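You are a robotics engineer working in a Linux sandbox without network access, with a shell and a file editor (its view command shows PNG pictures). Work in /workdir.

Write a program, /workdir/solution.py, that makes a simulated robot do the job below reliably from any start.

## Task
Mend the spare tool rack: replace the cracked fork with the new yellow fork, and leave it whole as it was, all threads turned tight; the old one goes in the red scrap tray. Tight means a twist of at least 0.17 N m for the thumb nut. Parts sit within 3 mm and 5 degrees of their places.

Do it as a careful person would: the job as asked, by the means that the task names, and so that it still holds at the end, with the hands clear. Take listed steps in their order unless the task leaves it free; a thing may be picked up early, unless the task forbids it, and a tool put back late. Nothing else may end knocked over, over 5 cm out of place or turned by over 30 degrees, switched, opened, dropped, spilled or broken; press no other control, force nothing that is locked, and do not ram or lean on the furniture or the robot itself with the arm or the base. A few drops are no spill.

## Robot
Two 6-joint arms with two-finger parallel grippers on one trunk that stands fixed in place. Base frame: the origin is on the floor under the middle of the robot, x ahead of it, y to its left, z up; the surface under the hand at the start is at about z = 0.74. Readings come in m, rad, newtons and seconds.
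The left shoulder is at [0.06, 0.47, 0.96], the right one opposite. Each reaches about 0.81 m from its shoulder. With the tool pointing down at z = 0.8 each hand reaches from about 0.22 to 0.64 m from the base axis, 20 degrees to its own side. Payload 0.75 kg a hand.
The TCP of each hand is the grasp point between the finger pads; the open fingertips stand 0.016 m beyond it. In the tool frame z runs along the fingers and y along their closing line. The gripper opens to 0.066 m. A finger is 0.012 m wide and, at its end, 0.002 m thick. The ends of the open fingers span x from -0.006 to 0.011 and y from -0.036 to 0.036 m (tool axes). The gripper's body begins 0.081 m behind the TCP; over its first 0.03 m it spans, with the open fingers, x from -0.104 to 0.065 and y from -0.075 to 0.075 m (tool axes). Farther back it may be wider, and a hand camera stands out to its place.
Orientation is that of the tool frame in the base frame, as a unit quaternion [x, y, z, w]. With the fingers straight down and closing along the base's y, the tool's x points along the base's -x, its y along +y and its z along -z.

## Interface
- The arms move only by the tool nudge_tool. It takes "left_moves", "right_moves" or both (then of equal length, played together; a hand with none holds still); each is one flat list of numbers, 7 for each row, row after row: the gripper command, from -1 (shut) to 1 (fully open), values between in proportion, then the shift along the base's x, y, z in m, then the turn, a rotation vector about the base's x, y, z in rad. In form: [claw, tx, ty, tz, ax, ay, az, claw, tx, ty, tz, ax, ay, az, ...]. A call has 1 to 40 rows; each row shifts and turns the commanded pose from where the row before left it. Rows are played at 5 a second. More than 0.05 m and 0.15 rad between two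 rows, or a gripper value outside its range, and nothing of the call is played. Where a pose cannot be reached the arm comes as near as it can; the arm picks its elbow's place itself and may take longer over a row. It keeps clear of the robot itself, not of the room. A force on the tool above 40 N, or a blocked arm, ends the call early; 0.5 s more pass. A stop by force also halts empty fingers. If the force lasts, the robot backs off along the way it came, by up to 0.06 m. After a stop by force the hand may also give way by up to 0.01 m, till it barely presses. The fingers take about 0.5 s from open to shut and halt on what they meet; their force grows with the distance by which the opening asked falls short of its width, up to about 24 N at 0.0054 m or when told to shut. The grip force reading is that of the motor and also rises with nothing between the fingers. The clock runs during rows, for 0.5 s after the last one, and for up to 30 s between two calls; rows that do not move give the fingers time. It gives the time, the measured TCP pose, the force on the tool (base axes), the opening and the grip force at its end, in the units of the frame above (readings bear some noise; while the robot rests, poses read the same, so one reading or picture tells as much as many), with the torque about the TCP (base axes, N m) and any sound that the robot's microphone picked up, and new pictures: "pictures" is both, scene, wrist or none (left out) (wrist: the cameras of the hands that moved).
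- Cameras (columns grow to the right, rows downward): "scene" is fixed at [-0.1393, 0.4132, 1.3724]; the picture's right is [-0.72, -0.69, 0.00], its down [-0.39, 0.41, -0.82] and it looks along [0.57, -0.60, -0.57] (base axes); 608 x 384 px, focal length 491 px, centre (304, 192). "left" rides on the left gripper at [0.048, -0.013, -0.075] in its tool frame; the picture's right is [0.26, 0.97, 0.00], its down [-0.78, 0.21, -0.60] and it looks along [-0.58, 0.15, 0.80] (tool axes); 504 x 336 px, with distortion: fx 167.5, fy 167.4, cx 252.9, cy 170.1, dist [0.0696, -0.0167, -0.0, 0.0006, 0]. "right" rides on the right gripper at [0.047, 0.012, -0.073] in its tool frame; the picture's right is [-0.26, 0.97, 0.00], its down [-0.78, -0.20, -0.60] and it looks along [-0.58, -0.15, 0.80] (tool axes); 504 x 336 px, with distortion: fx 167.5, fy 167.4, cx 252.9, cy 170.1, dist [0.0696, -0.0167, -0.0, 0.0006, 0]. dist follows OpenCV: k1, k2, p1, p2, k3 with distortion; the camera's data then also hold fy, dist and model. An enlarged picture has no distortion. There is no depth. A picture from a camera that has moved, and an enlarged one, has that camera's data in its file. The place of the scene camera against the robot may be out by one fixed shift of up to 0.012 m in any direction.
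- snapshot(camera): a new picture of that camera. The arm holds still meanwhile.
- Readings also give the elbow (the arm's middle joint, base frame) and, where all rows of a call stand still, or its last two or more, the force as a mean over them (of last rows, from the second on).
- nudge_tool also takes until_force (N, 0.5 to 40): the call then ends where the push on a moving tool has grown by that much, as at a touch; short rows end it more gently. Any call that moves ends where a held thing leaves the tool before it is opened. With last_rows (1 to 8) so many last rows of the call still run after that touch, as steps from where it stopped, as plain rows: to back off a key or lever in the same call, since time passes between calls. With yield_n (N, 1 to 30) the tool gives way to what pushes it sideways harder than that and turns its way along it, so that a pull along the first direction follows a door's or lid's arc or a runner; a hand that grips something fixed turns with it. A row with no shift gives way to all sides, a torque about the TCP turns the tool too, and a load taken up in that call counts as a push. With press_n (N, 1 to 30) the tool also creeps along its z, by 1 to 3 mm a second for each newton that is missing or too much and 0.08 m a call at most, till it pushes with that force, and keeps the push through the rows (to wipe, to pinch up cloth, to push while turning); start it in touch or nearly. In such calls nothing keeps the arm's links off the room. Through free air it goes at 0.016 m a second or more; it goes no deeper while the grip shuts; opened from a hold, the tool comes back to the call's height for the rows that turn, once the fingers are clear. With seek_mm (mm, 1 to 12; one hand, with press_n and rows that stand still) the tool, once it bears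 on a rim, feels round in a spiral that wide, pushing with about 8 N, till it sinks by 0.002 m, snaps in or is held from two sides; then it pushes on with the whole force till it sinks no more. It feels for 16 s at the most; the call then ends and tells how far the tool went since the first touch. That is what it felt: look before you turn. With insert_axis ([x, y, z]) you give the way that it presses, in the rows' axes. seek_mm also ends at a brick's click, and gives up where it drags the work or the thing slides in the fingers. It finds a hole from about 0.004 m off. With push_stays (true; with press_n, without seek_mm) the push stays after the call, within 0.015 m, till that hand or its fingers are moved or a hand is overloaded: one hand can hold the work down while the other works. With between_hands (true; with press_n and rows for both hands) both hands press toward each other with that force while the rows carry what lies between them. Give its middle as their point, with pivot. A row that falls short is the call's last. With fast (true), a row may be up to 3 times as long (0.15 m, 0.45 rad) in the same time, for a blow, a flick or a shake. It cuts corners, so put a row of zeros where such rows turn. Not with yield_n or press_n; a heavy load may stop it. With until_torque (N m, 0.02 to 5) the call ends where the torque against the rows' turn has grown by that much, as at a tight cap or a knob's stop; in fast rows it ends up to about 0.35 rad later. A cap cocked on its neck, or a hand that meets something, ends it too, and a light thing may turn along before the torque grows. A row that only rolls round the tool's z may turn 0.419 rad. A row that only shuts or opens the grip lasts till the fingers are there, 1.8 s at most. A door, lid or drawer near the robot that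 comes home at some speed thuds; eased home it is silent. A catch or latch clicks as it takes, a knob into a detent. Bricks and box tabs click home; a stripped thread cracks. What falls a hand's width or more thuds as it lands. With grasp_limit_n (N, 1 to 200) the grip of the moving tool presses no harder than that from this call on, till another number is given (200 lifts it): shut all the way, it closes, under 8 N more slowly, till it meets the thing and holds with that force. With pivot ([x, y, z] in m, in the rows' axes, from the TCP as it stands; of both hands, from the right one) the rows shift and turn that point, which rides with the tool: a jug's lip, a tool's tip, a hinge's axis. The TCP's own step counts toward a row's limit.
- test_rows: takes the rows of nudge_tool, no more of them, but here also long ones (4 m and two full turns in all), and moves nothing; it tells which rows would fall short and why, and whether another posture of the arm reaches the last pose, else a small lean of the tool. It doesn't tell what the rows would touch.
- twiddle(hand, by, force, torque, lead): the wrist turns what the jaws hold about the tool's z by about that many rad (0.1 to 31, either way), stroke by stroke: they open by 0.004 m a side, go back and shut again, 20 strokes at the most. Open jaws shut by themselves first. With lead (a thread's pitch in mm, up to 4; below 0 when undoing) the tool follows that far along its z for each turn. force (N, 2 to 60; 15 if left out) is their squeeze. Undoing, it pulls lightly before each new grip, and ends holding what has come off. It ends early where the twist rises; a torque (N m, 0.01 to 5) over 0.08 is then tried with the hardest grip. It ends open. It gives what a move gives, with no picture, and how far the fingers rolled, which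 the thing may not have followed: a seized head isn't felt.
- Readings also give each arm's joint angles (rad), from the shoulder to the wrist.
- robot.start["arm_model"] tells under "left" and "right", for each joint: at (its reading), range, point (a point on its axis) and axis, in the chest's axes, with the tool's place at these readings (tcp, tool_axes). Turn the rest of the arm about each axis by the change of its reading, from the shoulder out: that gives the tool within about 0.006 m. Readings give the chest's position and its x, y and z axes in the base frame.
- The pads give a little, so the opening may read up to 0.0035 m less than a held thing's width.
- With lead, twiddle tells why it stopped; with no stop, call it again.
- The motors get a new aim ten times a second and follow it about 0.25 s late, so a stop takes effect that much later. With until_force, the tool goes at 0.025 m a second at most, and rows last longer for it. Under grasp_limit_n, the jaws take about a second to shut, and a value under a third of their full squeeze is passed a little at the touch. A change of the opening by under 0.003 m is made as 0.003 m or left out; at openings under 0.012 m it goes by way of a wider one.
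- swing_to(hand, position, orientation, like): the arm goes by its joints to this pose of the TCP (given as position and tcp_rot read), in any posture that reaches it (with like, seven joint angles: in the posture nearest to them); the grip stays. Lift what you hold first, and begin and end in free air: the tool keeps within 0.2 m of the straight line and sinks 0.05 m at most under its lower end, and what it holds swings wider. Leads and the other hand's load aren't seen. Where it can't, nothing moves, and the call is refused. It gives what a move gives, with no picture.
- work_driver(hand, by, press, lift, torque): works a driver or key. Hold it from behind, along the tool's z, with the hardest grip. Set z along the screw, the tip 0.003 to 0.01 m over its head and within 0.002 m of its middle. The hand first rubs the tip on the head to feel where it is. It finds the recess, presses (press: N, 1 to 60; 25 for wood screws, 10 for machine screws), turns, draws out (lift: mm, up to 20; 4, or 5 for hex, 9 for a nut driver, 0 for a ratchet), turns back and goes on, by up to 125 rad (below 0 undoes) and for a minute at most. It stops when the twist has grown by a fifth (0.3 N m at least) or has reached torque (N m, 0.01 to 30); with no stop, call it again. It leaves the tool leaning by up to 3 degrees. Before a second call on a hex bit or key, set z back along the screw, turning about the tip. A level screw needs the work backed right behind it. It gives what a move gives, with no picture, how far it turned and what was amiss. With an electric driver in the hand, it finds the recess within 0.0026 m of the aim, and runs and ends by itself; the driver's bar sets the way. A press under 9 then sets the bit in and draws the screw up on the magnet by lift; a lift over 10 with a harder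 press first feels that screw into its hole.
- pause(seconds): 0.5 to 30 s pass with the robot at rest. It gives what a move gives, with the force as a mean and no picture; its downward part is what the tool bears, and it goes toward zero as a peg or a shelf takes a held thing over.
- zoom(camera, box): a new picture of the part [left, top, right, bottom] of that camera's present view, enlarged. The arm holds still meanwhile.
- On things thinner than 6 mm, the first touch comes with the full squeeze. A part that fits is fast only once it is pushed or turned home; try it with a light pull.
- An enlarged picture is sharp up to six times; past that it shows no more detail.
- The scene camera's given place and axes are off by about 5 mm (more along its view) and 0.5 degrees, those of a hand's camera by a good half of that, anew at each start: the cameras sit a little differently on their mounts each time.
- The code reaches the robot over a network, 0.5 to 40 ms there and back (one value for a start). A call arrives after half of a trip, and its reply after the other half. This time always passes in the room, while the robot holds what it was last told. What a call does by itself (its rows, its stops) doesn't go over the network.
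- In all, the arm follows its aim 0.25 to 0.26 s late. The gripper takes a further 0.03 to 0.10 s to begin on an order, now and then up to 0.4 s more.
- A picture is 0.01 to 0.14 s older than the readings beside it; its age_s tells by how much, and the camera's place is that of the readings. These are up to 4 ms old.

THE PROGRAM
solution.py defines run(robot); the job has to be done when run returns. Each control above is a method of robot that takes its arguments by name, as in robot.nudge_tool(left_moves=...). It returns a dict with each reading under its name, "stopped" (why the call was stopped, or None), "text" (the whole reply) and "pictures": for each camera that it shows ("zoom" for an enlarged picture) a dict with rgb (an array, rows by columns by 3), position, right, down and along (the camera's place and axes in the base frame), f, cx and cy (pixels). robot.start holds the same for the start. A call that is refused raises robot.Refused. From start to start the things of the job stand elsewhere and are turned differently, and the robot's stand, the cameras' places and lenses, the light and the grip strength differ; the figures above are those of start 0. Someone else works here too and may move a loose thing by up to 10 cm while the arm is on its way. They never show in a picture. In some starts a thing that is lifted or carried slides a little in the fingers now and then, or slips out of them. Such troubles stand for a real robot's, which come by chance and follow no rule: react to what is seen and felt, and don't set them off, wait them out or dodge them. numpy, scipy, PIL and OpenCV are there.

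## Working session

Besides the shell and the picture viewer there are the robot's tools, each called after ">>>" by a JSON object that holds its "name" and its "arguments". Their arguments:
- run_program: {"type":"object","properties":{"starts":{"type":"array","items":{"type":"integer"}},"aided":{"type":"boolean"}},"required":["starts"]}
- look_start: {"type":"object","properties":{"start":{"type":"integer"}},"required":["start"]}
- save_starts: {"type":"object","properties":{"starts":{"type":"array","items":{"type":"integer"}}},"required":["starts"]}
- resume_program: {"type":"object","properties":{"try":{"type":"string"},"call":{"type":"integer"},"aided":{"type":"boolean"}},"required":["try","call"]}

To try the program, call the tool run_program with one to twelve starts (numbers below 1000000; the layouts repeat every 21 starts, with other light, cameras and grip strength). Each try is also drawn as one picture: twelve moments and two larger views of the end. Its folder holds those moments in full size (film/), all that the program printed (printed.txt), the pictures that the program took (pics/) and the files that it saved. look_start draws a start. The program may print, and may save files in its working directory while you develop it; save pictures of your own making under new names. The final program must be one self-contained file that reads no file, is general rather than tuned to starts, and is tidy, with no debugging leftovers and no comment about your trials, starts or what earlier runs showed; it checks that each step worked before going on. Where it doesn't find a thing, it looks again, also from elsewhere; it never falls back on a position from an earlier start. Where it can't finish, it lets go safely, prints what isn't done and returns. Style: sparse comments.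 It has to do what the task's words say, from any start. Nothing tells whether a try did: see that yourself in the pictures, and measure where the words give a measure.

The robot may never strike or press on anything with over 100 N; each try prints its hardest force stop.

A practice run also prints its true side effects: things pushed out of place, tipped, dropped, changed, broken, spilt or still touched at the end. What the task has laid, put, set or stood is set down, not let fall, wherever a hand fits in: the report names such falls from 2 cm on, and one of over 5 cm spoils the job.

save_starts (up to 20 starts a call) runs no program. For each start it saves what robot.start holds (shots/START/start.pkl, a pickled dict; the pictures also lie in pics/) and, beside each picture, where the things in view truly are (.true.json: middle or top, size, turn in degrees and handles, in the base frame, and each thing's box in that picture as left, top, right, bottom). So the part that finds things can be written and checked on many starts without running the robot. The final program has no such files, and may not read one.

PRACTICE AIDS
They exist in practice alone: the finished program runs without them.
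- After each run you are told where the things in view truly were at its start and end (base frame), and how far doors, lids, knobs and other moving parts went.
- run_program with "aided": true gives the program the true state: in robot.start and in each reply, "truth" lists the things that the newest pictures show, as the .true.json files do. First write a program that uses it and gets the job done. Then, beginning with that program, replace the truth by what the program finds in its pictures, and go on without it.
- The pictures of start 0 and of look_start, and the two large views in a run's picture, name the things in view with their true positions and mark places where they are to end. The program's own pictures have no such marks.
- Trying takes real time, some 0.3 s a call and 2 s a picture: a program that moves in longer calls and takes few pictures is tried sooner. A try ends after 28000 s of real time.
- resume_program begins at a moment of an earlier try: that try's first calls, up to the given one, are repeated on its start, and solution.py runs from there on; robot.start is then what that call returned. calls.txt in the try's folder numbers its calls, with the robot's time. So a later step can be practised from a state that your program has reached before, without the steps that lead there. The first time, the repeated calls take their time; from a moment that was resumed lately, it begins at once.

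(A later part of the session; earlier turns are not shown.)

```bash
cd /workdir && cat src/job.py
```

```text
from world import *

STUD_TOP, THREAD_TOP, LEAD = .028, .0232, .001
# Twist readings (N m) of a nut that runs freely and of a tight one; the wrist's friction adds about 0.05.
FREE, TIGHT = .12, .25
# The fingers settle on the nut's ribs, so it turns by whole notches (degrees).
NOTCH, SIDE_TILT = 45, 5
NUT_OPENING, HOOK, HOLDER_WEIGHT = .034, .003, 4.5
PROBES = [(0, 0), (0, 0), (1.5, 0), (-1.5, 0), (0, 1.5), (0, -1.5), (3, 0), (-3, 0), (2, 2), (-2, -2), (2, -2), (-2, 2)]


def azimuth_of(T):
    return np.arctan2(-T[0, 1], T[1, 1])


class Job(World):
    def __init__(self, robot):
        super().__init__(robot)
        self.worker = self.helper = None
        self.sides = cycle((0, -1, 1, -1))

    def assign_hands(self):
        left, right = [self.lever(hand, shift()) for hand in self.hands]
        self.worker = self.hands[0] if left < right - .04 else self.hands[1]
        self.helper = self.other(self.worker)
        for nut in self.nuts:
            nut.stroke = self.plan_strokes(nut)

    def lever(self, hand, T):
        return np.linalg.norm((apply(twist(hand.x[:6]) @ hand.base, hand.shoulder) - T[:3, 3])[:2])

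    def free_hands(self, but=None):
        return [hand for hand in (self.worker, self.helper) if self.in_hand(hand) in (None, but)]

    def ease(self, T, grasp, room):
        return room.rate(grasp.hand, [raised(T @ grasp.T, .03), T @ grasp.T], grasp.opening)

    def station_room(self, *skip):
        return self.room(self.worker, self.old, self.new, self.strip, self.holder, *skip, alone=True)

    def rack_options(self, part):
        """The grasps in which the working hand serves the part's place on the rack, the least tilted first."""
        if part in self.nuts:
            return [part.grasp(self.worker, part.stroke[0], a) for a in part.turns]
        room = self.station_room(*self.nuts)
        scores = {t: min(self.ease(part.home, part.grasp(self.worker, t), room), .7) for t in range(12, 44, 2)}
        if not max(scores.values()):
            raise Trouble(f'the place of the {part.name} is out of reach')
        tilts = [t for t in scores if scores[t] >= max(scores.values())]
        return [part.grasp(self.worker, t, a) for t in tilts[:10:3] for a in part.turns]

    def rooms(self, part, later=False):
        gone = [p for p in self.parts if p.mounted and later and part is self.new]
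        return {hand: self.room(hand, part, *gone, alone=self.holder.hand is not self.other(hand)) for hand in self.hands}

    def best_grasp(self, T, options, rooms):
        best = 0., None
        for grasp in options:
            best = max(best, (self.ease(T, grasp, rooms[grasp.hand]), grasp), key=first)
            if best[0] >= 1:
                break
        return best

    def any_grasps(self, part, hands):
        """Ways to take a part off the table, the surest first: the strip by its sides, a fork by one of its arms."""
        tilts = 12, 0, 24, -15, 36, -30, 46, 53
        if part in self.nuts:
            across = (90, 270) if part.lie == 90 else ()
            turns = [a + b for b in (0, 15, -15) for a in (0, 180, *across)] if part.lie % 180 else part.turns
            grasps = [part.grasp(hand, tilt, a) for tilt in tilts for a in turns for hand in hands]
            return grasps + [g._replace(T=raised(g.T, .003)) for g in grasps if part.aloft]
        leans = [tool((0, 0, 0), a, tilt) for tilt in tilts for a in (0, 180)]
        if part is self.strip:
            narrow = [(shift(0, y, .0045) @ turn(z=np.pi / 2) @ L, .018) for y in (0, -.022, .022) for L in leans]
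        else:
            narrow = [(shift(-.054 + .014 * min(L[0, 2], 0), y, .005) @ L, .013) for L in leans for y in (-.0255, .0255)]
        wide = [(shift(x, 0, .0045) @ L, part.width) for L in leans for x in ([0] if part is self.strip else (-.01, -.035, .015))]
        return [Grasp(hand, *way) for way in narrow + wide for hand in hands]

    def places(self, part):
        """Clear poses on the table for a part, the handiest first, each with how clear it is."""
        things, outline, side = self.things(part), points_of(part.items()), self.worker.sign
        outline = outline[outline[:, 2] < .001]
        centre, wish = (outline.min(0) + outline.max(0)) / 2, np.array([-.17, -.08 * side])
        grid = [np.array([x, y + self.middle]) for x in np.arange(-.205, 0, .02) for y in np.arange(-.24, .32, .02)]
        for place, a in product(sorted(grid, key=lambda p: np.linalg.norm((p - wish) * (2.5, 1))),
                                sorted(range(-180, 180, 20), key=lambda a: abs(a - 30 * side))):
            T = shift(*place, TABLE_Z) @ turn(z=np.radians(a)) @ shift(*-centre)
            P = apply(T, outline)
            clear = min((things.distance(P).min() - .005) / .02, 1)
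            if clear > 0 and P[:, 0].min() > -.235 and P[:, 1].max() < .33 + self.middle:
                yield clear, T

    def free_place(self, part, options=()):
        """A place to put a held part down, where one of the options can take it again."""
        grasp, best = part.hold._replace(T=off_the_table(part.hold.T, 0)), (0., None)
        room, rooms = self.room(grasp.hand, part), self.rooms(part, True)
        for k, (score, T) in enumerate(self.places(part)):
            if score > best[0]:
                score = min(score, self.ease(T, grasp, room))
            if score > best[0] and options:
                score = min(score, self.best_grasp(T, options, rooms)[0])
            best = max(best, (score, T), key=first)
            if best[0] >= max(1 - k / 2000, .5):
                break
        if options and best[0] < .45:
            return self.free_place(part)
        if not best[0]:
            raise Trouble(f'there is no free place for the {part.name}')
        return best[1]

    def sight_rack(self, hand):
        if not (self.look(hand) or self.look(hand, .4)):
            hand.P += np.diag((DOUBT / 10) ** 2)
            raise Trouble(f'the {hand.name} camera has lost the rack')

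    def sight(self, hand, part):
        """Bring the hand's and the part's poses into agreement with a picture."""
        if part.mounted:
            return self.sight_rack(hand)
        T, share = self.measure(hand, part, LOOSE)
        if share > .6:
            part.T = T
        elif part in (self.tray, *self.nuts) or not self.spot(hand, part, hand.look(FULL)):
            raise Lost(part)

    def inspect(self, part, firm=True):
        """Measure anew how a part lies in the fingers."""
        T, share = self.measure(part.hand, part, BY_THE_ENDS if part is self.strip else IN_HAND, .008, firm)
        seen = share > (.4 if part is self.holder else .5)
        if seen:
            part.hold = part.hold._replace(T=inv(T) @ part.hand.tip)
        return seen

    def approach(self, hand, T, width):
        """Travel to T, or as far back along the fingers as there is room for."""
        room = self.room(hand)
        for ahead in (0, .015, .03, .045):
            if room.rate(hand, [T @ shift(z=ahead)], width) > .3:
                break
        else:
            ahead = 0
        self.travel(hand, T @ shift(z=ahead), width)

    def take(self, part, grasp):
        hand, hover, rise = grasp.hand, part.height + .005 - grasp.T[2, 3], 0.
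        self.make_way(hand)
        for attempt, aside in enumerate((0, 0, 1, -1, 0, 1.8, -1.8)):
            before = part.T
            for back in (.06, .025, 0)[min(attempt, 1):]:
                G = raised(part.T @ grasp.T, hover) @ shift(z=-back)
                if back:
                    self.approach(hand, G, grasp.opening)
                else:
                    hand.settle(G, .001)
                self.sight(hand, part)
                if gap(before, part.T)[0] > .02 or gap(before, part.T)[1] > .2:
                    return False
            G = raised(part.T @ grasp.T @ shift(y=aside * MM), rise)
            hand.sink(raised(G, hover - .001))
            hand.move(G, .003)
            self.trace('down', hand, G, part)
            if hand.tip[2, 3] - G[2, 3] < .0035:
                hand.settle(G, .0012, tries=2)
                excess = hand.grip(0) - grasp.width
                # Under the strip lies the slightly wider fork, which must not come along.
                if part is self.strip and part.mounted and excess > 0:
                    rise = min(rise + MM, .002)
                elif abs(excess + .0005) < .003:
                    self.attach(part, grasp)
                    return True
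                hand.grip(grasp.opening)
            hand.move(raised(hand.tip, .02), .005)
        raise Trouble(f'the fingers do not get hold of the {part.name}')

    def attach(self, part, grasp):
        miss = inv(grasp.T) @ inv(part.T) @ grasp.hand.tip
        miss[1, 3] = 0
        part.hold = grasp._replace(T=grasp.T @ miss)

    def lift(self, part):
        hand, start, width, push = part.hand, part.hand.tip, part.hand.width, 0
        top, risen = STUD_TOP + .008 - part.T[2, 3] if part.mounted else .012, 0.
        while risen < top - .005:
            if push > 6:
                raise Trouble(f'the {part.name} is stuck')
            hand.move(raised(start, min(risen + .013, top)), .003 if part.mounted else .006, force=(0, 0, push))
            self.check_hold(hand)
            self.trace('lift', hand, start, part)
            if part.mounted and hand.width < width - .0025:
                raise Trouble(f'a finger has slid off the {part.name}')
            before, risen = risen, hand.tip[2, 3] - start[2, 3]
            push += 3 * (risen < before + .003)
        self.inspect(part, part.mounted)
        part.mounted = False
        self.trace('held', hand, start, part)

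    def aim(self, part, T):
        """The hand's pose that brings a held part to T, pitched as little as its reach demands."""
        for pitch in (0, -2, 2, -4, 4, -7, 7, -10, 10, -15, 15, -22, 22):
            G = off_the_table(T @ part.hold.T) @ turn(y=np.radians(pitch))
            if all(part.hand.joints(raised(G, h)) is not None for h in (-.004, .03)):
                return G
        raise Trouble(f'the place for the {part.name} is out of reach')

    def lower(self, hand, G, depth):
        """Let the hand down from G by up to depth; True if it comes to rest on something."""
        for drop in np.arange(.004, depth + .008, .004):
            before = hand.tip[2, 3]
            hand.move(raised(G, -drop), .004)
            self.check_hold(hand)
            if hand.tip[2, 3] > before - .0015 and (hand.tip[2, 3] > G[2, 3] - drop + .004 or hand.force[2] > 13):
                return True
        return False

    def release(self, part):
        grasp = part.hold
        grasp.hand.load = 0.
        grasp.hand.relax()
        part.T, part.hold = part.T if part.mounted else part.pose, None
        grasp.hand.grip(grasp.opening)

    def set_down(self, part, T):
        """Put a held part down at T; False if something is in the way."""
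        hand, clear = part.hand, .03 if T[2, 3] < TABLE_Z + .001 else .045
        self.make_way(hand)
        self.travel(hand, raised(self.aim(part, T), clear))
        self.inspect(part, False)
        G = self.aim(part, T)
        hand.settle(raised(G, clear - .018), .002)
        self.lower(hand, raised(G, clear - .018), clear)
        self.trace('set', hand, G, part)
        if hand.tip[2, 3] > G[2, 3] + .007:
            hand.move(raised(G, clear), .006)
            return False
        self.release(part)
        part.T = level(part.T, min(T[2, 3], TABLE_Z + .002))
        hand.move(raised(G, clear), .006)
        self.sight(hand, part)
        self.trace('lies', hand, G, part)
        return True

    def persist(self, step, *arguments):
        """Repeat a step until it says that it is done, finding again what gets lost on the way."""
        setbacks = 0
        for _ in range(20):
            try:
                if step(*arguments):
                    return
            except Lost as lost:
                print(lost)
                self.recover(lost.part)
            except Gone:
                raise
            except Trouble as trouble:
                setbacks += 1
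                if setbacks > 2:
                    raise
                print(trouble)
                self.regroup()
        raise Trouble(f'{step.__name__} fails time and again')

    def recover(self, part):
        if part is self.holder:
            if gap(part.T, part.home)[0] > .05:
                raise Gone('the tool holder is lost')
            part.T = part.home
            return self.back_off(self.worker)
        near = part.home is not None and np.linalg.norm((part.T - part.home)[:2, 3]) < .03
        part.mounted, last, lie = False, part.T, part.lie
        if not (near and self.on_studs(part)):
            self.search(self.free_hands() or [self.worker], part)
            # A nut that leans on something, or that was lost without having moved, lies in no known way.
            leaning = self.things(part).distance(apply(part.T, [(0, 0, .005)]))[0] < .017
            unmoved = part.lie == lie and gap(last, part.T)[0] < .005
            part.awkward = part in self.nuts and not part.aloft and (leaning or unmoved)

    def on_studs(self, part):
        """True if a close look shows the part on its studs."""
        part.rest(0)
        hand, last, grasp = self.worker, part.T, self.rack_options(part)[0]
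        part.T = part.home
        G = part.grasp(hand, *part.stroke[:2]).T if part in self.nuts else grasp.T
        self.make_way(hand)
        self.travel(hand, shift(*part.home[:2, 3], STUD_TOP + .008) @ G @ shift(z=-.02), OPEN)
        self.sight_rack(hand)
        best = .5, last
        for z in np.linspace(part.home[2, 3], THREAD_TOP, 3) if part in self.nuts else [part.home[2, 3]]:
            part.T = shift(*part.home[:2, 3], z)
            T, share = self.measure(hand, part, ON_STUD, firm=True)
            best = max(best, (share * (abs(T[2, 3] - z) < .003), part.T), key=first)
        part.T, part.mounted = best[1], best[1] is not last
        return part.mounted

    def back_off(self, hand):
        """Take a hand off the work, leaving there what is not yet free of it."""
        part = self.in_hand(hand)
        if part and part.mounted:
            self.release(part)
        elif not part:
            hand.relax()
            hand.grip(min(hand.width + .012, OPEN))
        hand.move(hand.tip @ shift(z=-.04), .008)

    def regroup(self):
        if self.holder.hand is not self.worker:
            self.back_off(self.worker)
            self.survey(self.worker, 2)
        for part in self.parts:
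            if part.hold and part is not self.holder:
                self.park(part)

    def stage(self, part, options, needed=True):
        """True once the loose part lies where one of the options can take it; else moves it toward such a place."""
        if part.awkward and self.retrieve(part):
            return False
        now, later = self.rooms(part), self.rooms(part, True)
        score = self.best_grasp(part.T, options, later)[0]
< truncated lines 319-711 >
... helper = self.worker, self.helper
        places = [shift(x, -helper.sign * y, .01) @ turn(z=np.radians(hand.sign * a))
                  for y in np.arange(0, .25, .03) for x in (-.17, -.2) for a in (0, 20, -20, 40, 60)]
        for T in sorted(places, key=lambda T: round(max(self.lever(helper, T), .54), 2)):
            path = self.glide(hand, T)
            if path and self.knob_grasp(T, path[-1])[0] > .7:
                done = hand.follow(path)
                self.check_hold(hand)
                self.inspect(self.holder)
                return done
        raise Trouble('there is no room to hand the tool holder over')

    def knob_grasp(self, T, worker_at=None):
        hand = self.helper
        room = self.room(hand, self.holder, other_at=worker_at)
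        inward = apply(hand.base, hand.shoulder) - T[:3, 3]
        azimuth = np.degrees(np.arctan2(-inward[1], -inward[0]))
        options = [inv(T) @ tool(apply(T, (0, 0, KNOB_Z)), azimuth + a * hand.sign, tilt) @ shift(z=.009)
                   for tilt in (30, 38, 22) for a in (0, 20, -20, 40, -40)]
        return max(((room.rate(hand, [T @ G, T @ G @ shift(z=-.06)], .04), Grasp(hand, G, .0105)) for G in options), key=first)

    def hand_over(self, hand):
        holder, giver = self.holder, self.other(hand)
        if holder.hand is hand:
            return True
        score, grasp = (1, self.low_grasp) if hand is self.worker else self.knob_grasp(holder.pose)
        if not score:
            raise Trouble('the other hand does not reach the tool holder')
        self.travel(hand, holder.pose @ grasp.T @ shift(z=-.06), grasp.opening + .008)
        self.look(hand)
        # One picture may misjudge the depth, so the hand goes by the median of all that is known.
        places = [(holder.pose @ grasp.T)[:3, 3]]
        for back in (.04, .02, 0, 0):
            self.check_hold(giver)
            T, share = self.measure(hand, holder, HANGING)
            if share > .35:
                places.append((T @ grasp.T)[:3, 3])
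                holder.hold = holder.hold._replace(T=inv(shift(*np.median(places, 0) - places[-1]) @ T) @ giver.tip)
            T = holder.pose
            hand.settle(T @ grasp.T @ shift(z=-back), .0012)
        self.trace('true at', hand, T @ grasp.T, holder)
        if not self.grip_holder(grasp):
            return False
        self.trace('true gripped', hand, T @ grasp.T, holder)
        hand.load = HOLDER_WEIGHT
        hand.relax()
        self.release(holder)
        holder.T = T
        self.attach(holder, grasp)
        self.meeting = hand.tip
        giver.grip(giver.width + .008)
        giver.move(giver.tip @ shift(z=-.07), .008)
        self.check_hold(hand)
        self.trace('true handed', hand, T @ grasp.T, holder)
        return True

    def hold_aside(self):
        hand = self.helper
        room, load = self.room(hand, alone=True), points_of(self.held(hand))
        places = [shift(x, self.middle - hand.sign * y, .02) for y in np.arange(.4, .1, -.02) for x in (-.17, -.2, -.14)]
        for place in sorted(places, key=lambda T: round(max(self.lever(hand, T), .55), 2)):
            T = shift(*(place - self.holder.pose)[:3, 3]) @ hand.tip
            if place[1, 3] < .29 + self.middle and room.rate(hand, [T], hand.width) >= 1 \
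                    and room.distance(apply(T, load)).min() > .02:
                self.travel(hand, T)
                self.trace('parked', hand, T, self.holder)
                return True
        raise Trouble('there is no room to hold the tool holder aside')

    def bring_holder(self):
        if self.holder.hand is self.helper:
            self.make_way(self.helper)
            self.travel(self.helper, self.meeting)
        return self.hand_over(self.worker)

    def hang_holder(self):
        """Slide the holder between the fork's prongs until it meets their noses."""
        hand, holder = self.worker, self.holder
        at = lambda x, z=0.: shift(x, 0, .0015 + z) @ holder.hold.T
        if not holder.hold:
            return True
        self.make_way(hand)
        self.inspect(holder, False)
        hand.move(at(-.15, .005), .008)
        self.trace('true', hand, at(-.15, .005), holder)
        for z in np.array([0, 0, 0, 0, 1, -1, 0, 1, -1, 2, -2, 3, -3]) * MM:
            hand.settle(at(-.125, z), .002)
            self.check_hold(hand)
            self.sight_rack(hand)
            seen, width = self.inspect(holder), hand.width
            hand.settle(at(-.115, z), .0006)
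            self.trace('true before', hand, at(-.115, z), holder)
            for x in (-.106, -.098, -.091, -.086, -.082, -.079):
                if not seen or hand.width < width - .001:
                    break
                hand.move(at(x, z), .004)
                self.check_hold(hand)
                self.trace(f'true {x}', hand, at(x, z), holder)
                if holder.pose[0, 3] < x - .003:
                    break
            met = holder.pose[0, 3] > -.085 and self.inspect(holder)
            if met and holder.pose[0, 3] > -.085 and abs(holder.pose[2, 3]) < .004 and holder.pose[2, 2] > .995:
                self.release(holder)
                holder.T = shift(holder.T[0, 3])
                hand.grip(.05)
                hand.move(hand.tip @ shift(z=-.06), .008)
                self.trace('true back', hand, hand.tip, holder)
                return True
            hand.move(at(-.125, z), .004)
        raise Trouble('the tool holder does not go between the prongs')

    def push_holder(self):
        """Push the holder past the fork's noses by its flange; where it jams there, lever it past one nose at a time."""
        hand, holder = self.worker, self.holder
        x, force, free, near = holder.T[0, 3] - .006, 0, True, holder.T[0, 3] > -.07
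        side = 0 if near else next(self.sides) * hand.sign
        back, end = (.02, -.07) if side else (FLAT, SEAT_X + .002)
        at = lambda x: tool((x - back, .014 * side, .0105), 0, 58)
        self.travel(hand, at(x) @ shift(z=-.035), .003 if side else .012)
        self.sight_rack(hand)
        hand.settle(at(x), .001)
        while free and force < (4 if x > SEAT_X - .008 else 8) and x < end:
            free = hand.move(at(x + .0025), .003, force=force * hand.base[:3, :3].T @ (1, 0, -.5))
            self.trace(f'push {side} {force}', hand, at(x), holder)
            last, x = x, hand.tip[0, 3] + back
            force, free = force + 1.5 * (x < last + .001), free and x < last + .007
        hand.relax()
        holder.T = shift(min(x, SEAT_X))
        hand.move(hand.tip @ shift(z=-.03), .005)

    def holder_yaw(self, hand):
        """How far the holder is turned, by the straight edge that the flat gives to the top of its flange."""
        view = self.close_up(hand, [(HOLDER[1], self.holder.T)], .004)
        r, y = np.meshgrid(np.arange(FLAT - .003, FLAT + .003, .0002), np.linspace(-.009, .009, 37))
        strip, back, edge = np.stack([-r, y, np.full_like(r, .012)], -1), inv(hand.tip @ hand.mount) @ self.holder.T, {}
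        for a in np.arange(-50, 50.1, .5):
            uv = view.project(apply(back @ turn(z=np.radians(a)), strip))
            profile = map_coordinates(view.bright, uv.T[::-1], order=1, mode='nearest').mean(1)
            edge[a] = (profile[:-2] - profile[2:]).max()
        return max(edge, key=edge.get)

    def seat_holder(self):
        """True once the holder is seen in its seat and turned as it was; else pushes it home or turns it."""
        hand, holder = self.worker, self.holder
        room = self.room(hand, holder, alone=True)
        at = lambda tilt, azimuth, back=0.: tool(apply(holder.T, (0, 0, .04)), azimuth, tilt) @ shift(z=.004 - back)
        tilt, azimuth = max(product((25, 32, 40), np.array([15, 30, 0]) * hand.sign), key=lambda way: room.rate(
            hand, [at(way[0], way[1] + a, back) for a in (-15, 15) for back in (0, .05)], .04))
        self.make_way(hand)
        self.travel(hand, at(tilt, azimuth, .05), .04)
        self.sight_holder(hand)
        if holder.T[0, 3] < SEAT_X - .002:
            self.push_holder()
            return False
        yaw = self.holder_yaw(hand)
        self.trace(f'true yaw {yaw}', hand, hand.tip, holder)
        holder.mounted = abs(yaw) < 2.2
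        if not holder.mounted:
            half = np.clip(yaw / 2, -15, 15)
            hand.move(at(tilt, azimuth + half, .02), .008)
            hand.settle(at(tilt, azimuth + half))
            hand.grip(0)
            hand.move(at(tilt, azimuth - half), .001)
            hand.relax()
            hand.grip(.04)
            hand.move(at(tilt, azimuth - half, .05), .008)
        return holder.mounted

    def return_holder(self):
        for step in (self.bring_holder, self.hang_holder, self.seat_holder):
            self.persist(step)

    def lay_holder(self):
        """Stand the holder on a clear part of the table and let it over, turning in the fingers, until it lies."""
        hand, holder = self.holder.hand, self.holder
        if not hand:
            return
        things, room, length = self.things(), self.room(hand), holder.hold.T[2, 3] + .075
        for x, y, a in product((-.13, -.17, -.21, -.07, -.01), np.arange(-.44, .44, .02) * hand.sign, (60, 90, 30, 0)):
            foot = shift(x, y + self.middle, TABLE_Z) @ turn(z=np.radians(a * hand.sign))
            grips = [apply(foot @ turn(y=-t), (0, 0, length)) for t in np.linspace(0, np.arccos(.024 / length), 16)]
            arc = [tool(p, a * hand.sign, np.degrees(np.arccos(-hand.tip[2, 2]))) for p in grips]
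            axis = np.linspace(foot[:3, 3], grips[-1], 8)
            if things.distance(axis).min() > .03 and (axis[:, :2] > (-.22, -.44)).all() \
                    and axis[:, 1].max() < .31 + self.middle and room.rate(hand, arc[::5], hand.width) > .3:
                self.make_way(hand)
                self.travel(hand, raised(arc[0], .015))
                self.lower(hand, hand.tip, .015)
                hand.load /= 2
                hand.follow(hand.path(arc[1:]))
                self.release(holder)
                holder.T = None
                return hand.move(raised(hand.tip, .06), .01)

    def tray_place(self, grasp, room=None, leans=(0, 12, -12)):
        """Where the cracked fork goes in the tray; if that is far off, it is let down on its near edge first."""
        room = room or self.open_room(grasp.hand, self.old)
        middle = shift(-points_of(self.old.items())[:, 0].mean())
        places = [self.tray.T @ shift(z=.002 + .032 * abs(lean)) @ turn(x=lean) @ turn(z=np.radians(a + b)) @ middle
                  for lean in np.radians(leans) for b in (0, 10, -10) for a in (0, 180)]
        return max(((min(self.ease(T, grasp, room), .55), T) for T in places), key=first)

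    def tray_options(self, hands):
        rooms = {hand: self.room(hand, self.old, alone=True) for hand in hands}
        return [grasp for grasp in self.any_grasps(self.old, hands) if self.tray_place(grasp, rooms[grasp.hand], [0])[0] > .5]

    def scrapped(self):
        if self.old.hold or self.old.T is None or self.tray.T is None:
            return False
        return (abs(apply(inv(self.tray.T) @ self.old.T, OLD_FORK.verts)[:, :2]) < (.079, .061)).all()

    def discard(self):
        old, tray = self.old, self.tray
        if self.scrapped():
            return True
        if not old.hold and not self.fetch(old, self.tray_options(self.free_hands())):
            return False
        hand = old.hand
        score, T = self.tray_place(old.hold)
        if not score:
            self.park(old, self.tray_options(self.hands))
            return False
        self.make_way(hand)
        self.travel(hand, raised(self.aim(old, T), .05))
        T, share = self.measure(hand, tray, LOOSE)
        tray.T = T if share > .6 else tray.T
        if not self.set_down(old, self.tray_place(old.hold)[1]):
            raise Lost(tray)
        self.sight(hand, tray)
        return self.scrapped()

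    def put_away(self):
        """Take the cracked fork to the tray, or else to the table until a hand that reaches the tray is free."""
        if self.old.hold and self.tray_place(self.old.hold)[0] > .5:
            return self.discard()
        return self.park(self.old, self.tray_options(self.hands))

    def prepare(self):
        for hand in self.hands:
            hand.swing(hand.solve(stand_by(hand)))
        for hand in self.hands * 2:
            if hand.name not in self.orange and self.find_rack(hand):
                self.survey(hand, 5)
                self.withdraw(hand)
        if len(self.orange) < 2:
            raise Trouble('the hand cameras do not find the rack with its cracked fork')
        self.assign_hands()
        for part in (self.tray, self.new):
            self.search(self.free_hands(), part)

    def mend(self):
        self.prepare()
        self.persist(self.stage, self.new, self.rack_options(self.new), False)
        self.persist(self.pull_holder)
        self.persist(self.offer_holder)
        self.persist(self.hand_over, self.helper)
        self.persist(self.hold_aside)
        for part in (*self.nuts, self.strip, self.old):
            self.persist(self.dismount, part)
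        self.persist(self.mount, self.new)
        self.persist(self.mount, self.strip)
        for nut in self.nuts:
            self.persist(self.tighten, nut)
        self.return_holder()
        self.persist(self.discard)
        for hand in self.hands:
            self.withdraw(hand)

    def clear(self, hand):
        part = self.in_hand(hand)
        if part and not part.mounted:
            self.lower(hand, hand.tip, .2)
            self.release(part)
        self.back_off(hand)
        self.withdraw(hand)

    def give_up(self):
        """Put down what is held, the holder into the fork if that is clamped, and take the hands away."""
        loose = [part for part in self.parts if part.hold and not part.mounted]
        steps = [(self.persist, self.park, part) for part in loose if part is not self.holder]
        if self.holder in loose:
            steps += [(self.return_holder,)] * any(nut.tight for nut in self.nuts) + [(self.lay_holder,)]
        for step, *arguments in steps + [(self.clear, hand) for hand in (self.worker, self.helper) if hand]:
            try:
                step(*arguments)
            except Exception as trouble:
                print(trouble)

    def undone(self):
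        states = {'the cracked fork is not in the scrap tray': self.scrapped(),
                  'the new fork is not on the rack': self.new.mounted,
                  'the clamp strip is not in its place': self.strip.mounted,
                  'the thumb nuts are not both tight': all(nut.tight for nut in self.nuts),
                  'the tool holder is not in its seat': self.holder.mounted and self.holder.T[0, 3] > SEAT_X - .003}
        return [what for what, done in states.items() if not done]

    def trace(self, *arguments):
        pass
```

```bash
cd /workdir && sed -n 315,715p src/job.py
```

```text
        if part.awkward and self.retrieve(part):
            return False
        now, later = self.rooms(part), self.rooms(part, True)
        score = self.best_grasp(part.T, options, later)[0]
        if score > .4:
            return True
        goals = [T for clear, T in islice(self.places(part), 0, None, 5)
                 if clear > .5 and self.best_grasp(T, options, later)[0] > .5][:120]
        grasps = self.any_grasps(part, self.free_hands())
        onward = [grasp for grasp in grasps if any(self.ease(T, grasp, now[grasp.hand]) > .5 for T in goals)]
        other, grasp = self.best_grasp(part.T, onward, now)
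        detour = self.best_grasp(part.T, grasps, now)
        if other < min(.4, detour[0] - .1):
            (other, grasp), options = detour, onward
        if max(score, other) < .25 and not part.aloft and (self.retrieve if part in self.nuts else self.drag)(part):
            return False
        if score >= other * bool(onward):
            if score or not needed:
                return True
            raise Trouble(f'the {part.name} lies out of reach')
        if self.take(part, grasp):
            self.lift(part)
            self.park(part, options)
        return False

    def catches(self, part):
        """Where a part can be pinched or hooked: the spot, the line to close along if it matters, and the opening."""
        if part is self.strip:
            return [((0, y, .006), part.T[:3, 0], .04) for y in (0, -.022, .022)]
        arms = [((x, y, .006), part.T[:3, 1], .03) for x in (-.06, -.09) for y in (-.026, .026)]
        return arms + [((SEAT_X, 0, .006), None, HOOK)]

    def drag(self, part):
        """Draw a part along the table into the open; False if it is out of reach."""
        rooms, best = self.rooms(part), (0.,)
        for (spot, line, opening), depth, tilt, a, hand in product(self.catches(part), (.003, -.002), (36, 46, 54, 24, 12),
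                                                                   (0, 8, -8, 16, -16, 30, -30, 50, 70), self.free_hands()):
            T = tool(apply(part.T, spot), a * hand.sign, tilt) @ shift(z=depth)
            if best[0] >= .5 or line is not None and abs(line @ T[:3, 1]) < .75:
                continue
            score = rooms[hand].rate(hand, [T, T @ shift(z=-.03)], opening)
            for way in (np.array([-.17, -.1 * self.worker.sign]) - T[:2, 3]) * ((1, 1), (1, .3), (1, 0), (.3, 1)):
                length = np.linalg.norm(way)
                if score > best[0] and length > .02 and (opening > HOOK or part.T[:2, 0] @ way > -.6 * length):
                    end = shift(*way * min(1, .06 / length)) @ T
                    best = max(best, (min(score, rooms[hand].rate(hand, [end], opening)), hand, T, end, opening), key=first)
        if not best[0]:
            return False
        _, hand, T, end, opening = best
        self.make_way(hand)
        self.approach(hand, T @ shift(z=-.05), opening)
        hand.settle(T @ shift(z=-.02), .002)
        hand.settle(T, .0015, tries=3)
        hand.grip(0)
        hand.move(end, .004)
        hand.grip(opening)
        hand.move(hand.tip @ shift(z=-.03), .006)
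        part.T = shift(*(end - T)[:2, 3]) @ part.T
        self.search(self.free_hands(), part)
        return True

    def retrieve(self, nut):
        """Pinch a nut in an awkward place, however it lies, and put it down in the open; False if it is out of reach."""
        rooms, best = {hand: self.open_room(hand, nut, fine=True) for hand in self.free_hands()}, (0.,)
        for (ahead, z), tilt, a, hand in product(((.004, .009), (.001, .012), (-.002, .01)), (36, 46, 50, 54, 57, 24, 12),
                                                 (0, 10, -10, 20, -20, 30, -30, 50, 70), rooms):
            way = shift(*nut.T[:3, 3]) @ turn(z=np.radians(a * hand.sign))
            T, out = way @ tool((ahead, 0, z), 0, tilt), way @ tool((-.024, 0, z + .002), 0, tilt)
            poses = [T @ shift(z=-back) for back in (0, .007, .015, .035)] + [out, out @ shift(z=-.03)]
            if best[0] < .7:
                score = rooms[hand].rate(hand, poses, NUT_OPENING, 0)
                best = max(best, (score * (1 if ahead > 0 else .6), hand, T, out), key=first)
        if not best[0]:
            return False
        _, hand, T, out = best
        self.trace(f'retrieve {best[0]:.2f} {untwist(T)[3:] * 57}', hand, hand.tip, nut)
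        self.make_way(hand)
        self.approach(hand, T @ shift(z=-.06), NUT_OPENING)
        self.look(hand)
        hand.settle(T @ shift(z=-.035), .002)
        self.look(hand)
        hand.settle(T @ shift(z=-.02), .0015)
        hand.settle(T, .0015, tries=3)
        self.trace('true at', hand, T, nut)
        hand.grip(0)
        nut.rest(0)
        nut.hold, nut.awkward = Grasp(hand, inv(nut.T) @ hand.tip, nut.width), False
        hand.move(out, .004)
        hand.move(out @ shift(z=-.03), .006)
        self.trace('true out', hand, out, nut)
        self.check_hold(hand)
        self.park(nut, self.rack_options(nut))
        self.examine(self.free_hands(), nut)
        return True

    def fetch(self, part, options):
        """True once the part is held in one of these grasps; a nut that has tipped over is stood up first."""
        ways = lambda: part.tipping_grasps(self.free_hands(part)) if part.lie else options
        if not part.hold:
            if not (self.stage(part, ways()) and self.take(part, self.best_grasp(part.T, ways(), self.rooms(part))[1])):
                return False
            self.lift(part)
            if part.lie:
                part.tip_up()
                self.park(part, ways())
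                self.examine(self.free_hands(), part)
        return bool(part.hold)

    def park(self, part, options=()):
        for _ in range(3):
            if not part.hold or self.set_down(part, self.free_place(part, options)):
                return True
            self.take_stock(part.hand)
        raise Trouble(f'the {part.name} cannot be put down')

    def take_stock(self, hand):
        """Find again all that lies on the table."""
        for part in self.parts:
            if not (part.mounted or part.hold):
                self.search(self.free_hands() or [hand], part)

    def dismount(self, part):
        """Take a part off the studs and put it aside."""
        if part.mounted and part in self.nuts:
            self.unscrew(part)
        elif part.mounted and self.take(part, self.rack_options(part)[0]):
            self.lift(part)
        if part.mounted or part.aloft and not self.fetch(part, self.rack_options(part)):
            return False
        if part.awkward:
            self.retrieve(part)
        return self.put_away() if part is self.old else self.park(part, self.rack_options(part))

    def put_on(self, part, seat, yaw=0.):
        """Lower a held part over the studs until it rests at the height of its seat."""
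        hand, over, misses = part.hand, shift(*part.home[:2, 3], STUD_TOP + .004) @ turn(z=yaw), 0
        self.make_way(hand)
        if gap(hand.tip, self.aim(part, over))[0] > .02:
            self.travel(hand, raised(self.aim(part, over), .02))
            self.look(hand)
        hand.settle(raised(self.aim(part, over), .005), .002)
        for _ in range(20):
            self.sight_rack(hand)
            self.inspect(part)
            G = shift(*np.multiply(PROBES[misses % len(PROBES)], MM)) @ self.aim(part, over)
            hand.sink(G)
            self.trace('over', hand, G, part)
            self.lower(hand, G, over[2, 3] - seat + .004)
            self.trace('probe', hand, G, part)
            if part.pose[2, 3] < min(seat + .0035, (seat + STUD_TOP) / 2):
                return
            misses += np.linalg.norm((hand.tip - G)[:2, 3]) < .001
            hand.move(raised(G, .005), .003)
        raise Trouble(f'the {part.name} does not go onto the studs')

    def mount(self, part):
        if part.mounted:
            return True
        if not self.fetch(part, self.rack_options(part)):
            return False
        hand = part.hand
        self.put_on(part, part.home[2, 3], np.pi * (abs(azimuth_of(part.hold.T)) > np.pi / 2))
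        self.release(part)
        part.T, part.mounted = part.home, True
        hand.move(raised(hand.tip, STUD_TOP + .008 - hand.tip[2, 3]), .004)
        self.sight_rack(hand)
        T, share = self.measure(hand, part, LOOSE, firm=True)
        self.trace('lies', hand, hand.tip, part)
        if share < .4 or gap(T, part.home)[0] > .006:
            raise Lost(part)
        return True

    def plan_strokes(self, nut):
        """Tilt, middle azimuth, half swing and half roll of the stroke that turns this nut by the most notches."""
        hand, room = self.worker, self.station_room(nut)

        def free(stroke, phase, bend):
            poses = [self.nut_pose(nut, stroke, phase, z) for z in (nut.home[2, 3], STUD_TOP + .003)]
            return room.rate(hand, poses, NUT_OPENING) > .35 and hand.joints(poses[0])[2] > LIMITS[2, 0] + bend

        azimuths = np.arange(-96, 97, 6) + 30 * hand.sign
        for bend in (.28, .18, .07):
            best = 0, None
            for tilt in range(4, 42, 2):
                ok = np.flatnonzero(np.diff([0] + [free((tilt, a, 0, 0), 0, bend) for a in azimuths] + [0])).reshape(-1, 2)
                if not len(ok) or best[0] == 4:
                    continue
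                low, high = azimuths[max(ok, key=np.diff) - (0, 1)]
                most = np.degrees(np.arcsin(min(np.sin(np.radians(SIDE_TILT)) / np.sin(np.radians(tilt)), 1)))
                for notches in range(best[0] + 1, 5):
                    swing = min(high - low, notches * NOTCH) / 2
                    plan = tilt, (low + high) / 2, swing, notches * NOTCH / 2 - swing
                    if swing >= 15 and plan[3] <= most and all(free(plan, s, bend) for s in (-1, -.5, .5, 1)):
                        best = notches, plan
            if best[0]:
                return best[1]
        raise Trouble('a thumb nut is out of reach')

    def nut_pose(self, nut, plan, phase, z=None):
        tilt, azimuth, swing, roll = plan
        z = nut.T[2, 3] if z is None else z
        grasp = nut.grasp(self.worker, tilt, azimuth + phase * swing)
        return shift(*nut.home[:2, 3], z) @ grasp.T @ turn(z=-np.radians(phase * roll))

    def sweep(self, nut, plan, start, end, width, step=8., **options):
        n = int(abs(end - start) * (plan[2] + plan[3]) / step) + 1
        poses = [self.nut_pose(nut, plan, s) for s in np.linspace(start, end, n + 1)[1:]]
        return self.worker.follow(self.worker.path(poses), width=width, rest=1, **options)

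    def reach_nut(self, nut, plan):
        hand = self.worker
        self.make_way(hand)
        self.travel(hand, self.nut_pose(nut, plan, 0, STUD_TOP + .012) @ shift(z=-.03), NUT_OPENING)
        self.sight(hand, nut)
        hand.settle(self.nut_pose(nut, plan, 0) @ shift(z=-.018), .0015)
        self.sight(hand, nut)
        T, share = self.measure(hand, nut, ON_STUD, firm=True)
        if share < .4:
            raise Lost(nut)
        self.screw(nut, np.clip(nut.T[2, 3], T[2, 3] - .0015, T[2, 3] + .0015))
        hand.settle(self.nut_pose(nut, plan, 0))

    def screw(self, nut, z):
        nut.T = shift(*nut.home[:2, 3], np.clip(z, nut.home[2, 3], THREAD_TOP))

    def leave_nut(self):
        hand = self.worker
        hand.relax()
        hand.grip(NUT_OPENING)
        hand.move(raised(hand.tip, .025), .006)

    def wind_back(self, nut, plan, start, end):
        """Go back with open fingers; True if the hand ends at the right height."""
        hand, T = self.worker, self.nut_pose(nut, plan, end)
        self.sweep(nut, plan, start, end, NUT_OPENING, 12.)
        hand.settle(T, .0015, tries=3)
        hand.settle(T, .003, tries=4)
        self.trace('ready', hand, T, nut)
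        return abs(hand.tip[2, 3] - T[2, 3]) < .003

    def turn_nut(self, nut, plan, start, end):
        """Turn the nut with shut fingers; False if the hand is stopped or loses it."""
        done = self.sweep(nut, plan, start, end, 0)
        self.screw(nut, nut.T[2, 3] + round((end - start) * (plan[2] + plan[3]) / NOTCH) * NOTCH / 360 * LEAD)
        self.trace('turned', self.worker, self.nut_pose(nut, plan, end), nut)
        return done and self.worker.width > nut.width - .004

    def comes_off(self):
        hand, start = self.worker, self.worker.tip
        for height in (.004, .007):
            hand.move(raised(start, height), .005)
            if hand.tip[2, 3] > start[2, 3] + .003:
                return True
        hand.move(start, .005)
        return False

    def unscrew(self, nut):
        """Turn the nut up its stud until a light pull takes it off."""
        hand, plan, phase, nut.tight = self.worker, nut.stroke, 0, False
        self.trace(f'plan {plan}', hand, hand.tip, nut)
        self.reach_nut(nut, plan)
        for _ in range(int(9 * 180 / (plan[2] + plan[3]))):
            self.wind_back(nut, plan, phase, -1)
            phase, height = 1, hand.tip[2, 3]
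            if not self.turn_nut(nut, plan, -1, 1):
                break
            risen = hand.tip[2, 3] - height
            held = Grasp(hand, inv(raised(nut.T, max(risen, 0))) @ hand.tip, nut.width)
            if risen > .003 or nut.T[2, 3] > THREAD_TOP - .0001 and self.comes_off():
                nut.hold = held
                return self.lift(nut)
        self.leave_nut()

    def start_nut(self, nut):
        if nut.mounted:
            return True
        if not self.fetch(nut, self.rack_options(nut)):
            return False
        tilt, azimuth, swing, _ = nut.stroke
        phase, plan = min(1, 30 / swing), (tilt, azimuth, swing, 0)
        self.put_on(nut, THREAD_TOP, np.radians(azimuth + phase * swing) - azimuth_of(nut.hold.T))
        self.screw(nut, THREAD_TOP - .002)
        self.turn_nut(nut, plan, phase, -1)
        self.check_hold(self.worker)
        self.screw(nut, THREAD_TOP - (phase + 1) * swing / 360 * LEAD)
        nut.hold, nut.mounted = None, True
        self.leave_nut()
        return True

    def twist_nut(self, nut, plan):
        """One stroke in short steps, cut short once the twist is past its peak; gives that twist and the phase."""
        hand, low, peak, widths = self.worker, 0., 0., []
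        phases = np.linspace(1, -1, int(plan[2] / 3) + 1)
        for start, end in zip(phases, phases[1:]):
            holds = self.turn_nut(nut, plan, start, end)
            now = hand.torque @ hand.read[:3, 2] / hand.read[2, 2]
            low, peak, widths = min(low, now), max(peak, now), widths + [hand.width]
            self.trace(f'twist {now:.2f}', hand, self.nut_pose(nut, plan, end), nut)
            drift = np.linalg.norm((hand.tip - self.nut_pose(nut, plan, end))[:2, 3])
            if not holds or drift > .005 or peak > 1.5 * TIGHT or peak > max(TIGHT, now + .04):
                break
        hand.relax()
        # A leaning hand reads too little; when the fingers slip over the ribs, the reading's rise is the twist.
        return peak - low * (holds and np.ptp(widths) > .0009), end

    def tighten(self, nut):
        if not self.start_nut(nut):
            return False
        plan, phase, firm = nut.stroke, 0, 0
        self.reach_nut(nut, plan)
        while nut.T[2, 3] - (plan[2] + plan[3]) / 180 * LEAD > nut.home[2, 3] + .0004:
            self.wind_back(nut, plan, phase, 1)
            if not self.turn_nut(nut, plan, 1, -1):
                self.leave_nut()
                return False
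            phase = -1
        # The twist reads true only while the hand swings about the stud without rolling.
        short = plan[0], plan[1], min(plan[2], 24), 0
        phase *= plan[2] / short[2]
        for _ in range(20):
            level_grip = self.wind_back(nut, short, phase, 1)
            peak, phase = self.twist_nut(nut, short)
            self.trace('true', self.worker, self.worker.tip, nut)
            firm = firm + (level_grip and peak > TIGHT) if peak > FREE else 0
            if firm == 3 or self.worker.width < nut.width - .004:
                break
        self.leave_nut()
        nut.tight = firm == 3
        return nut.tight

    def sight_holder(self, hand):
        """Find how far along the fork the holder hangs."""
        holder, best = self.holder, (.4, None)
        self.sight_rack(hand)
        for x in (holder.T[0, 3], SEAT_X, -.066, -.075, -.084):
            if best[0] < .55:
                holder.T = shift(x)
                best = max(best, self.measure(hand, holder, IN_FORK)[::-1], key=first)
        if best[1] is None:
            holder.T = holder.home
            raise Trouble('the tool holder is not seen in the fork')
        holder.T = shift(*best[1][:2, 3])

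    def pull_holder(self):
        hand, holder = self.worker, self.holder
        room = self.room(hand, holder, alone=True)
        options = [holder.grasp(hand, tilt, hand.sign * a) for tilt in (59, 52, 66, 45) for a in (25, 20, 30, 10, 0, 40)]
        score, self.low_grasp = max(((room.rate(hand, [holder.T @ g.T, shift(-.09) @ holder.T @ g.T], .045), g)
                                     for g in options), key=first)
        if not score:
            raise Trouble('the tool holder is out of reach')
        self.make_way(hand)
        self.travel(hand, holder.T @ self.low_grasp.T @ shift(z=-.07), .05)
        self.sight_holder(hand)
        G = holder.T @ self.low_grasp.T
        hand.settle(G @ shift(z=-.025), .002)
        self.sight_rack(hand)
        hand.settle(G)
        if not self.grip_holder(self.low_grasp):
            return False
        self.attach(holder, self.low_grasp)
        G, width, hand.load, holder.mounted = holder.home @ holder.hold.T, hand.width, HOLDER_WEIGHT, True
        for force in (0, 3, 6, 10):
            hand.move(shift(-.03) @ G, .004, force=force * hand.base[:3, :3].T @ (-1, 0, 0))
            self.trace(f'pull {force}', hand, G, holder)
            self.check_hold(hand)
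            if hand.width < width - .0015:
                break
            if hand.tip[0, 3] < G[0, 3] - .022:
                holder.mounted = False
                hand.move(shift(-.085) @ G, .006)
                self.trace('out', hand, G, holder)
                self.check_hold(hand)
                return True
        self.back_off(hand)
        return False

    def grip_holder(self, grasp):
        hand = grasp.hand
        if abs(hand.grip(0) - grasp.width) < .0035:
            return True
        hand.grip(grasp.opening)
        hand.move(hand.tip @ shift(z=-.06), .01)
        return False

    def glide(self, hand, T):
        """The straight joint path that carries the holder upright to T, or None."""
        path = [hand.joints(G) for G in hand.line(T @ self.holder.hold.T, .008)]
        if any(q is None for q in path) or abs(np.diff([hand.q] + path, axis=0)).max() > .2:
            return None
        room, load = self.room(hand), points_of(self.held(hand))
        if all(room.clearance(hand, q, hand.width, load) > .008 for q in path[len(path) // 4:]):
            return path

    def offer_holder(self):
        """Bring the holder to where the other hand can bear it."""
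        hand, helper = self.worker, self.helper
        places = [shift(x, -helper.sign * y, .01) @ turn(z=np.radians(hand.sign * a))
                  for y in np.arange(0, .25, .03) for x in (-.17, -.2) for a in (0, 20, -20, 40, 60)]
        for T in sorted(places, key=lambda T: round(max(self.lever(helper, T), .54), 2)):
            path = self.glide(hand, T)
```

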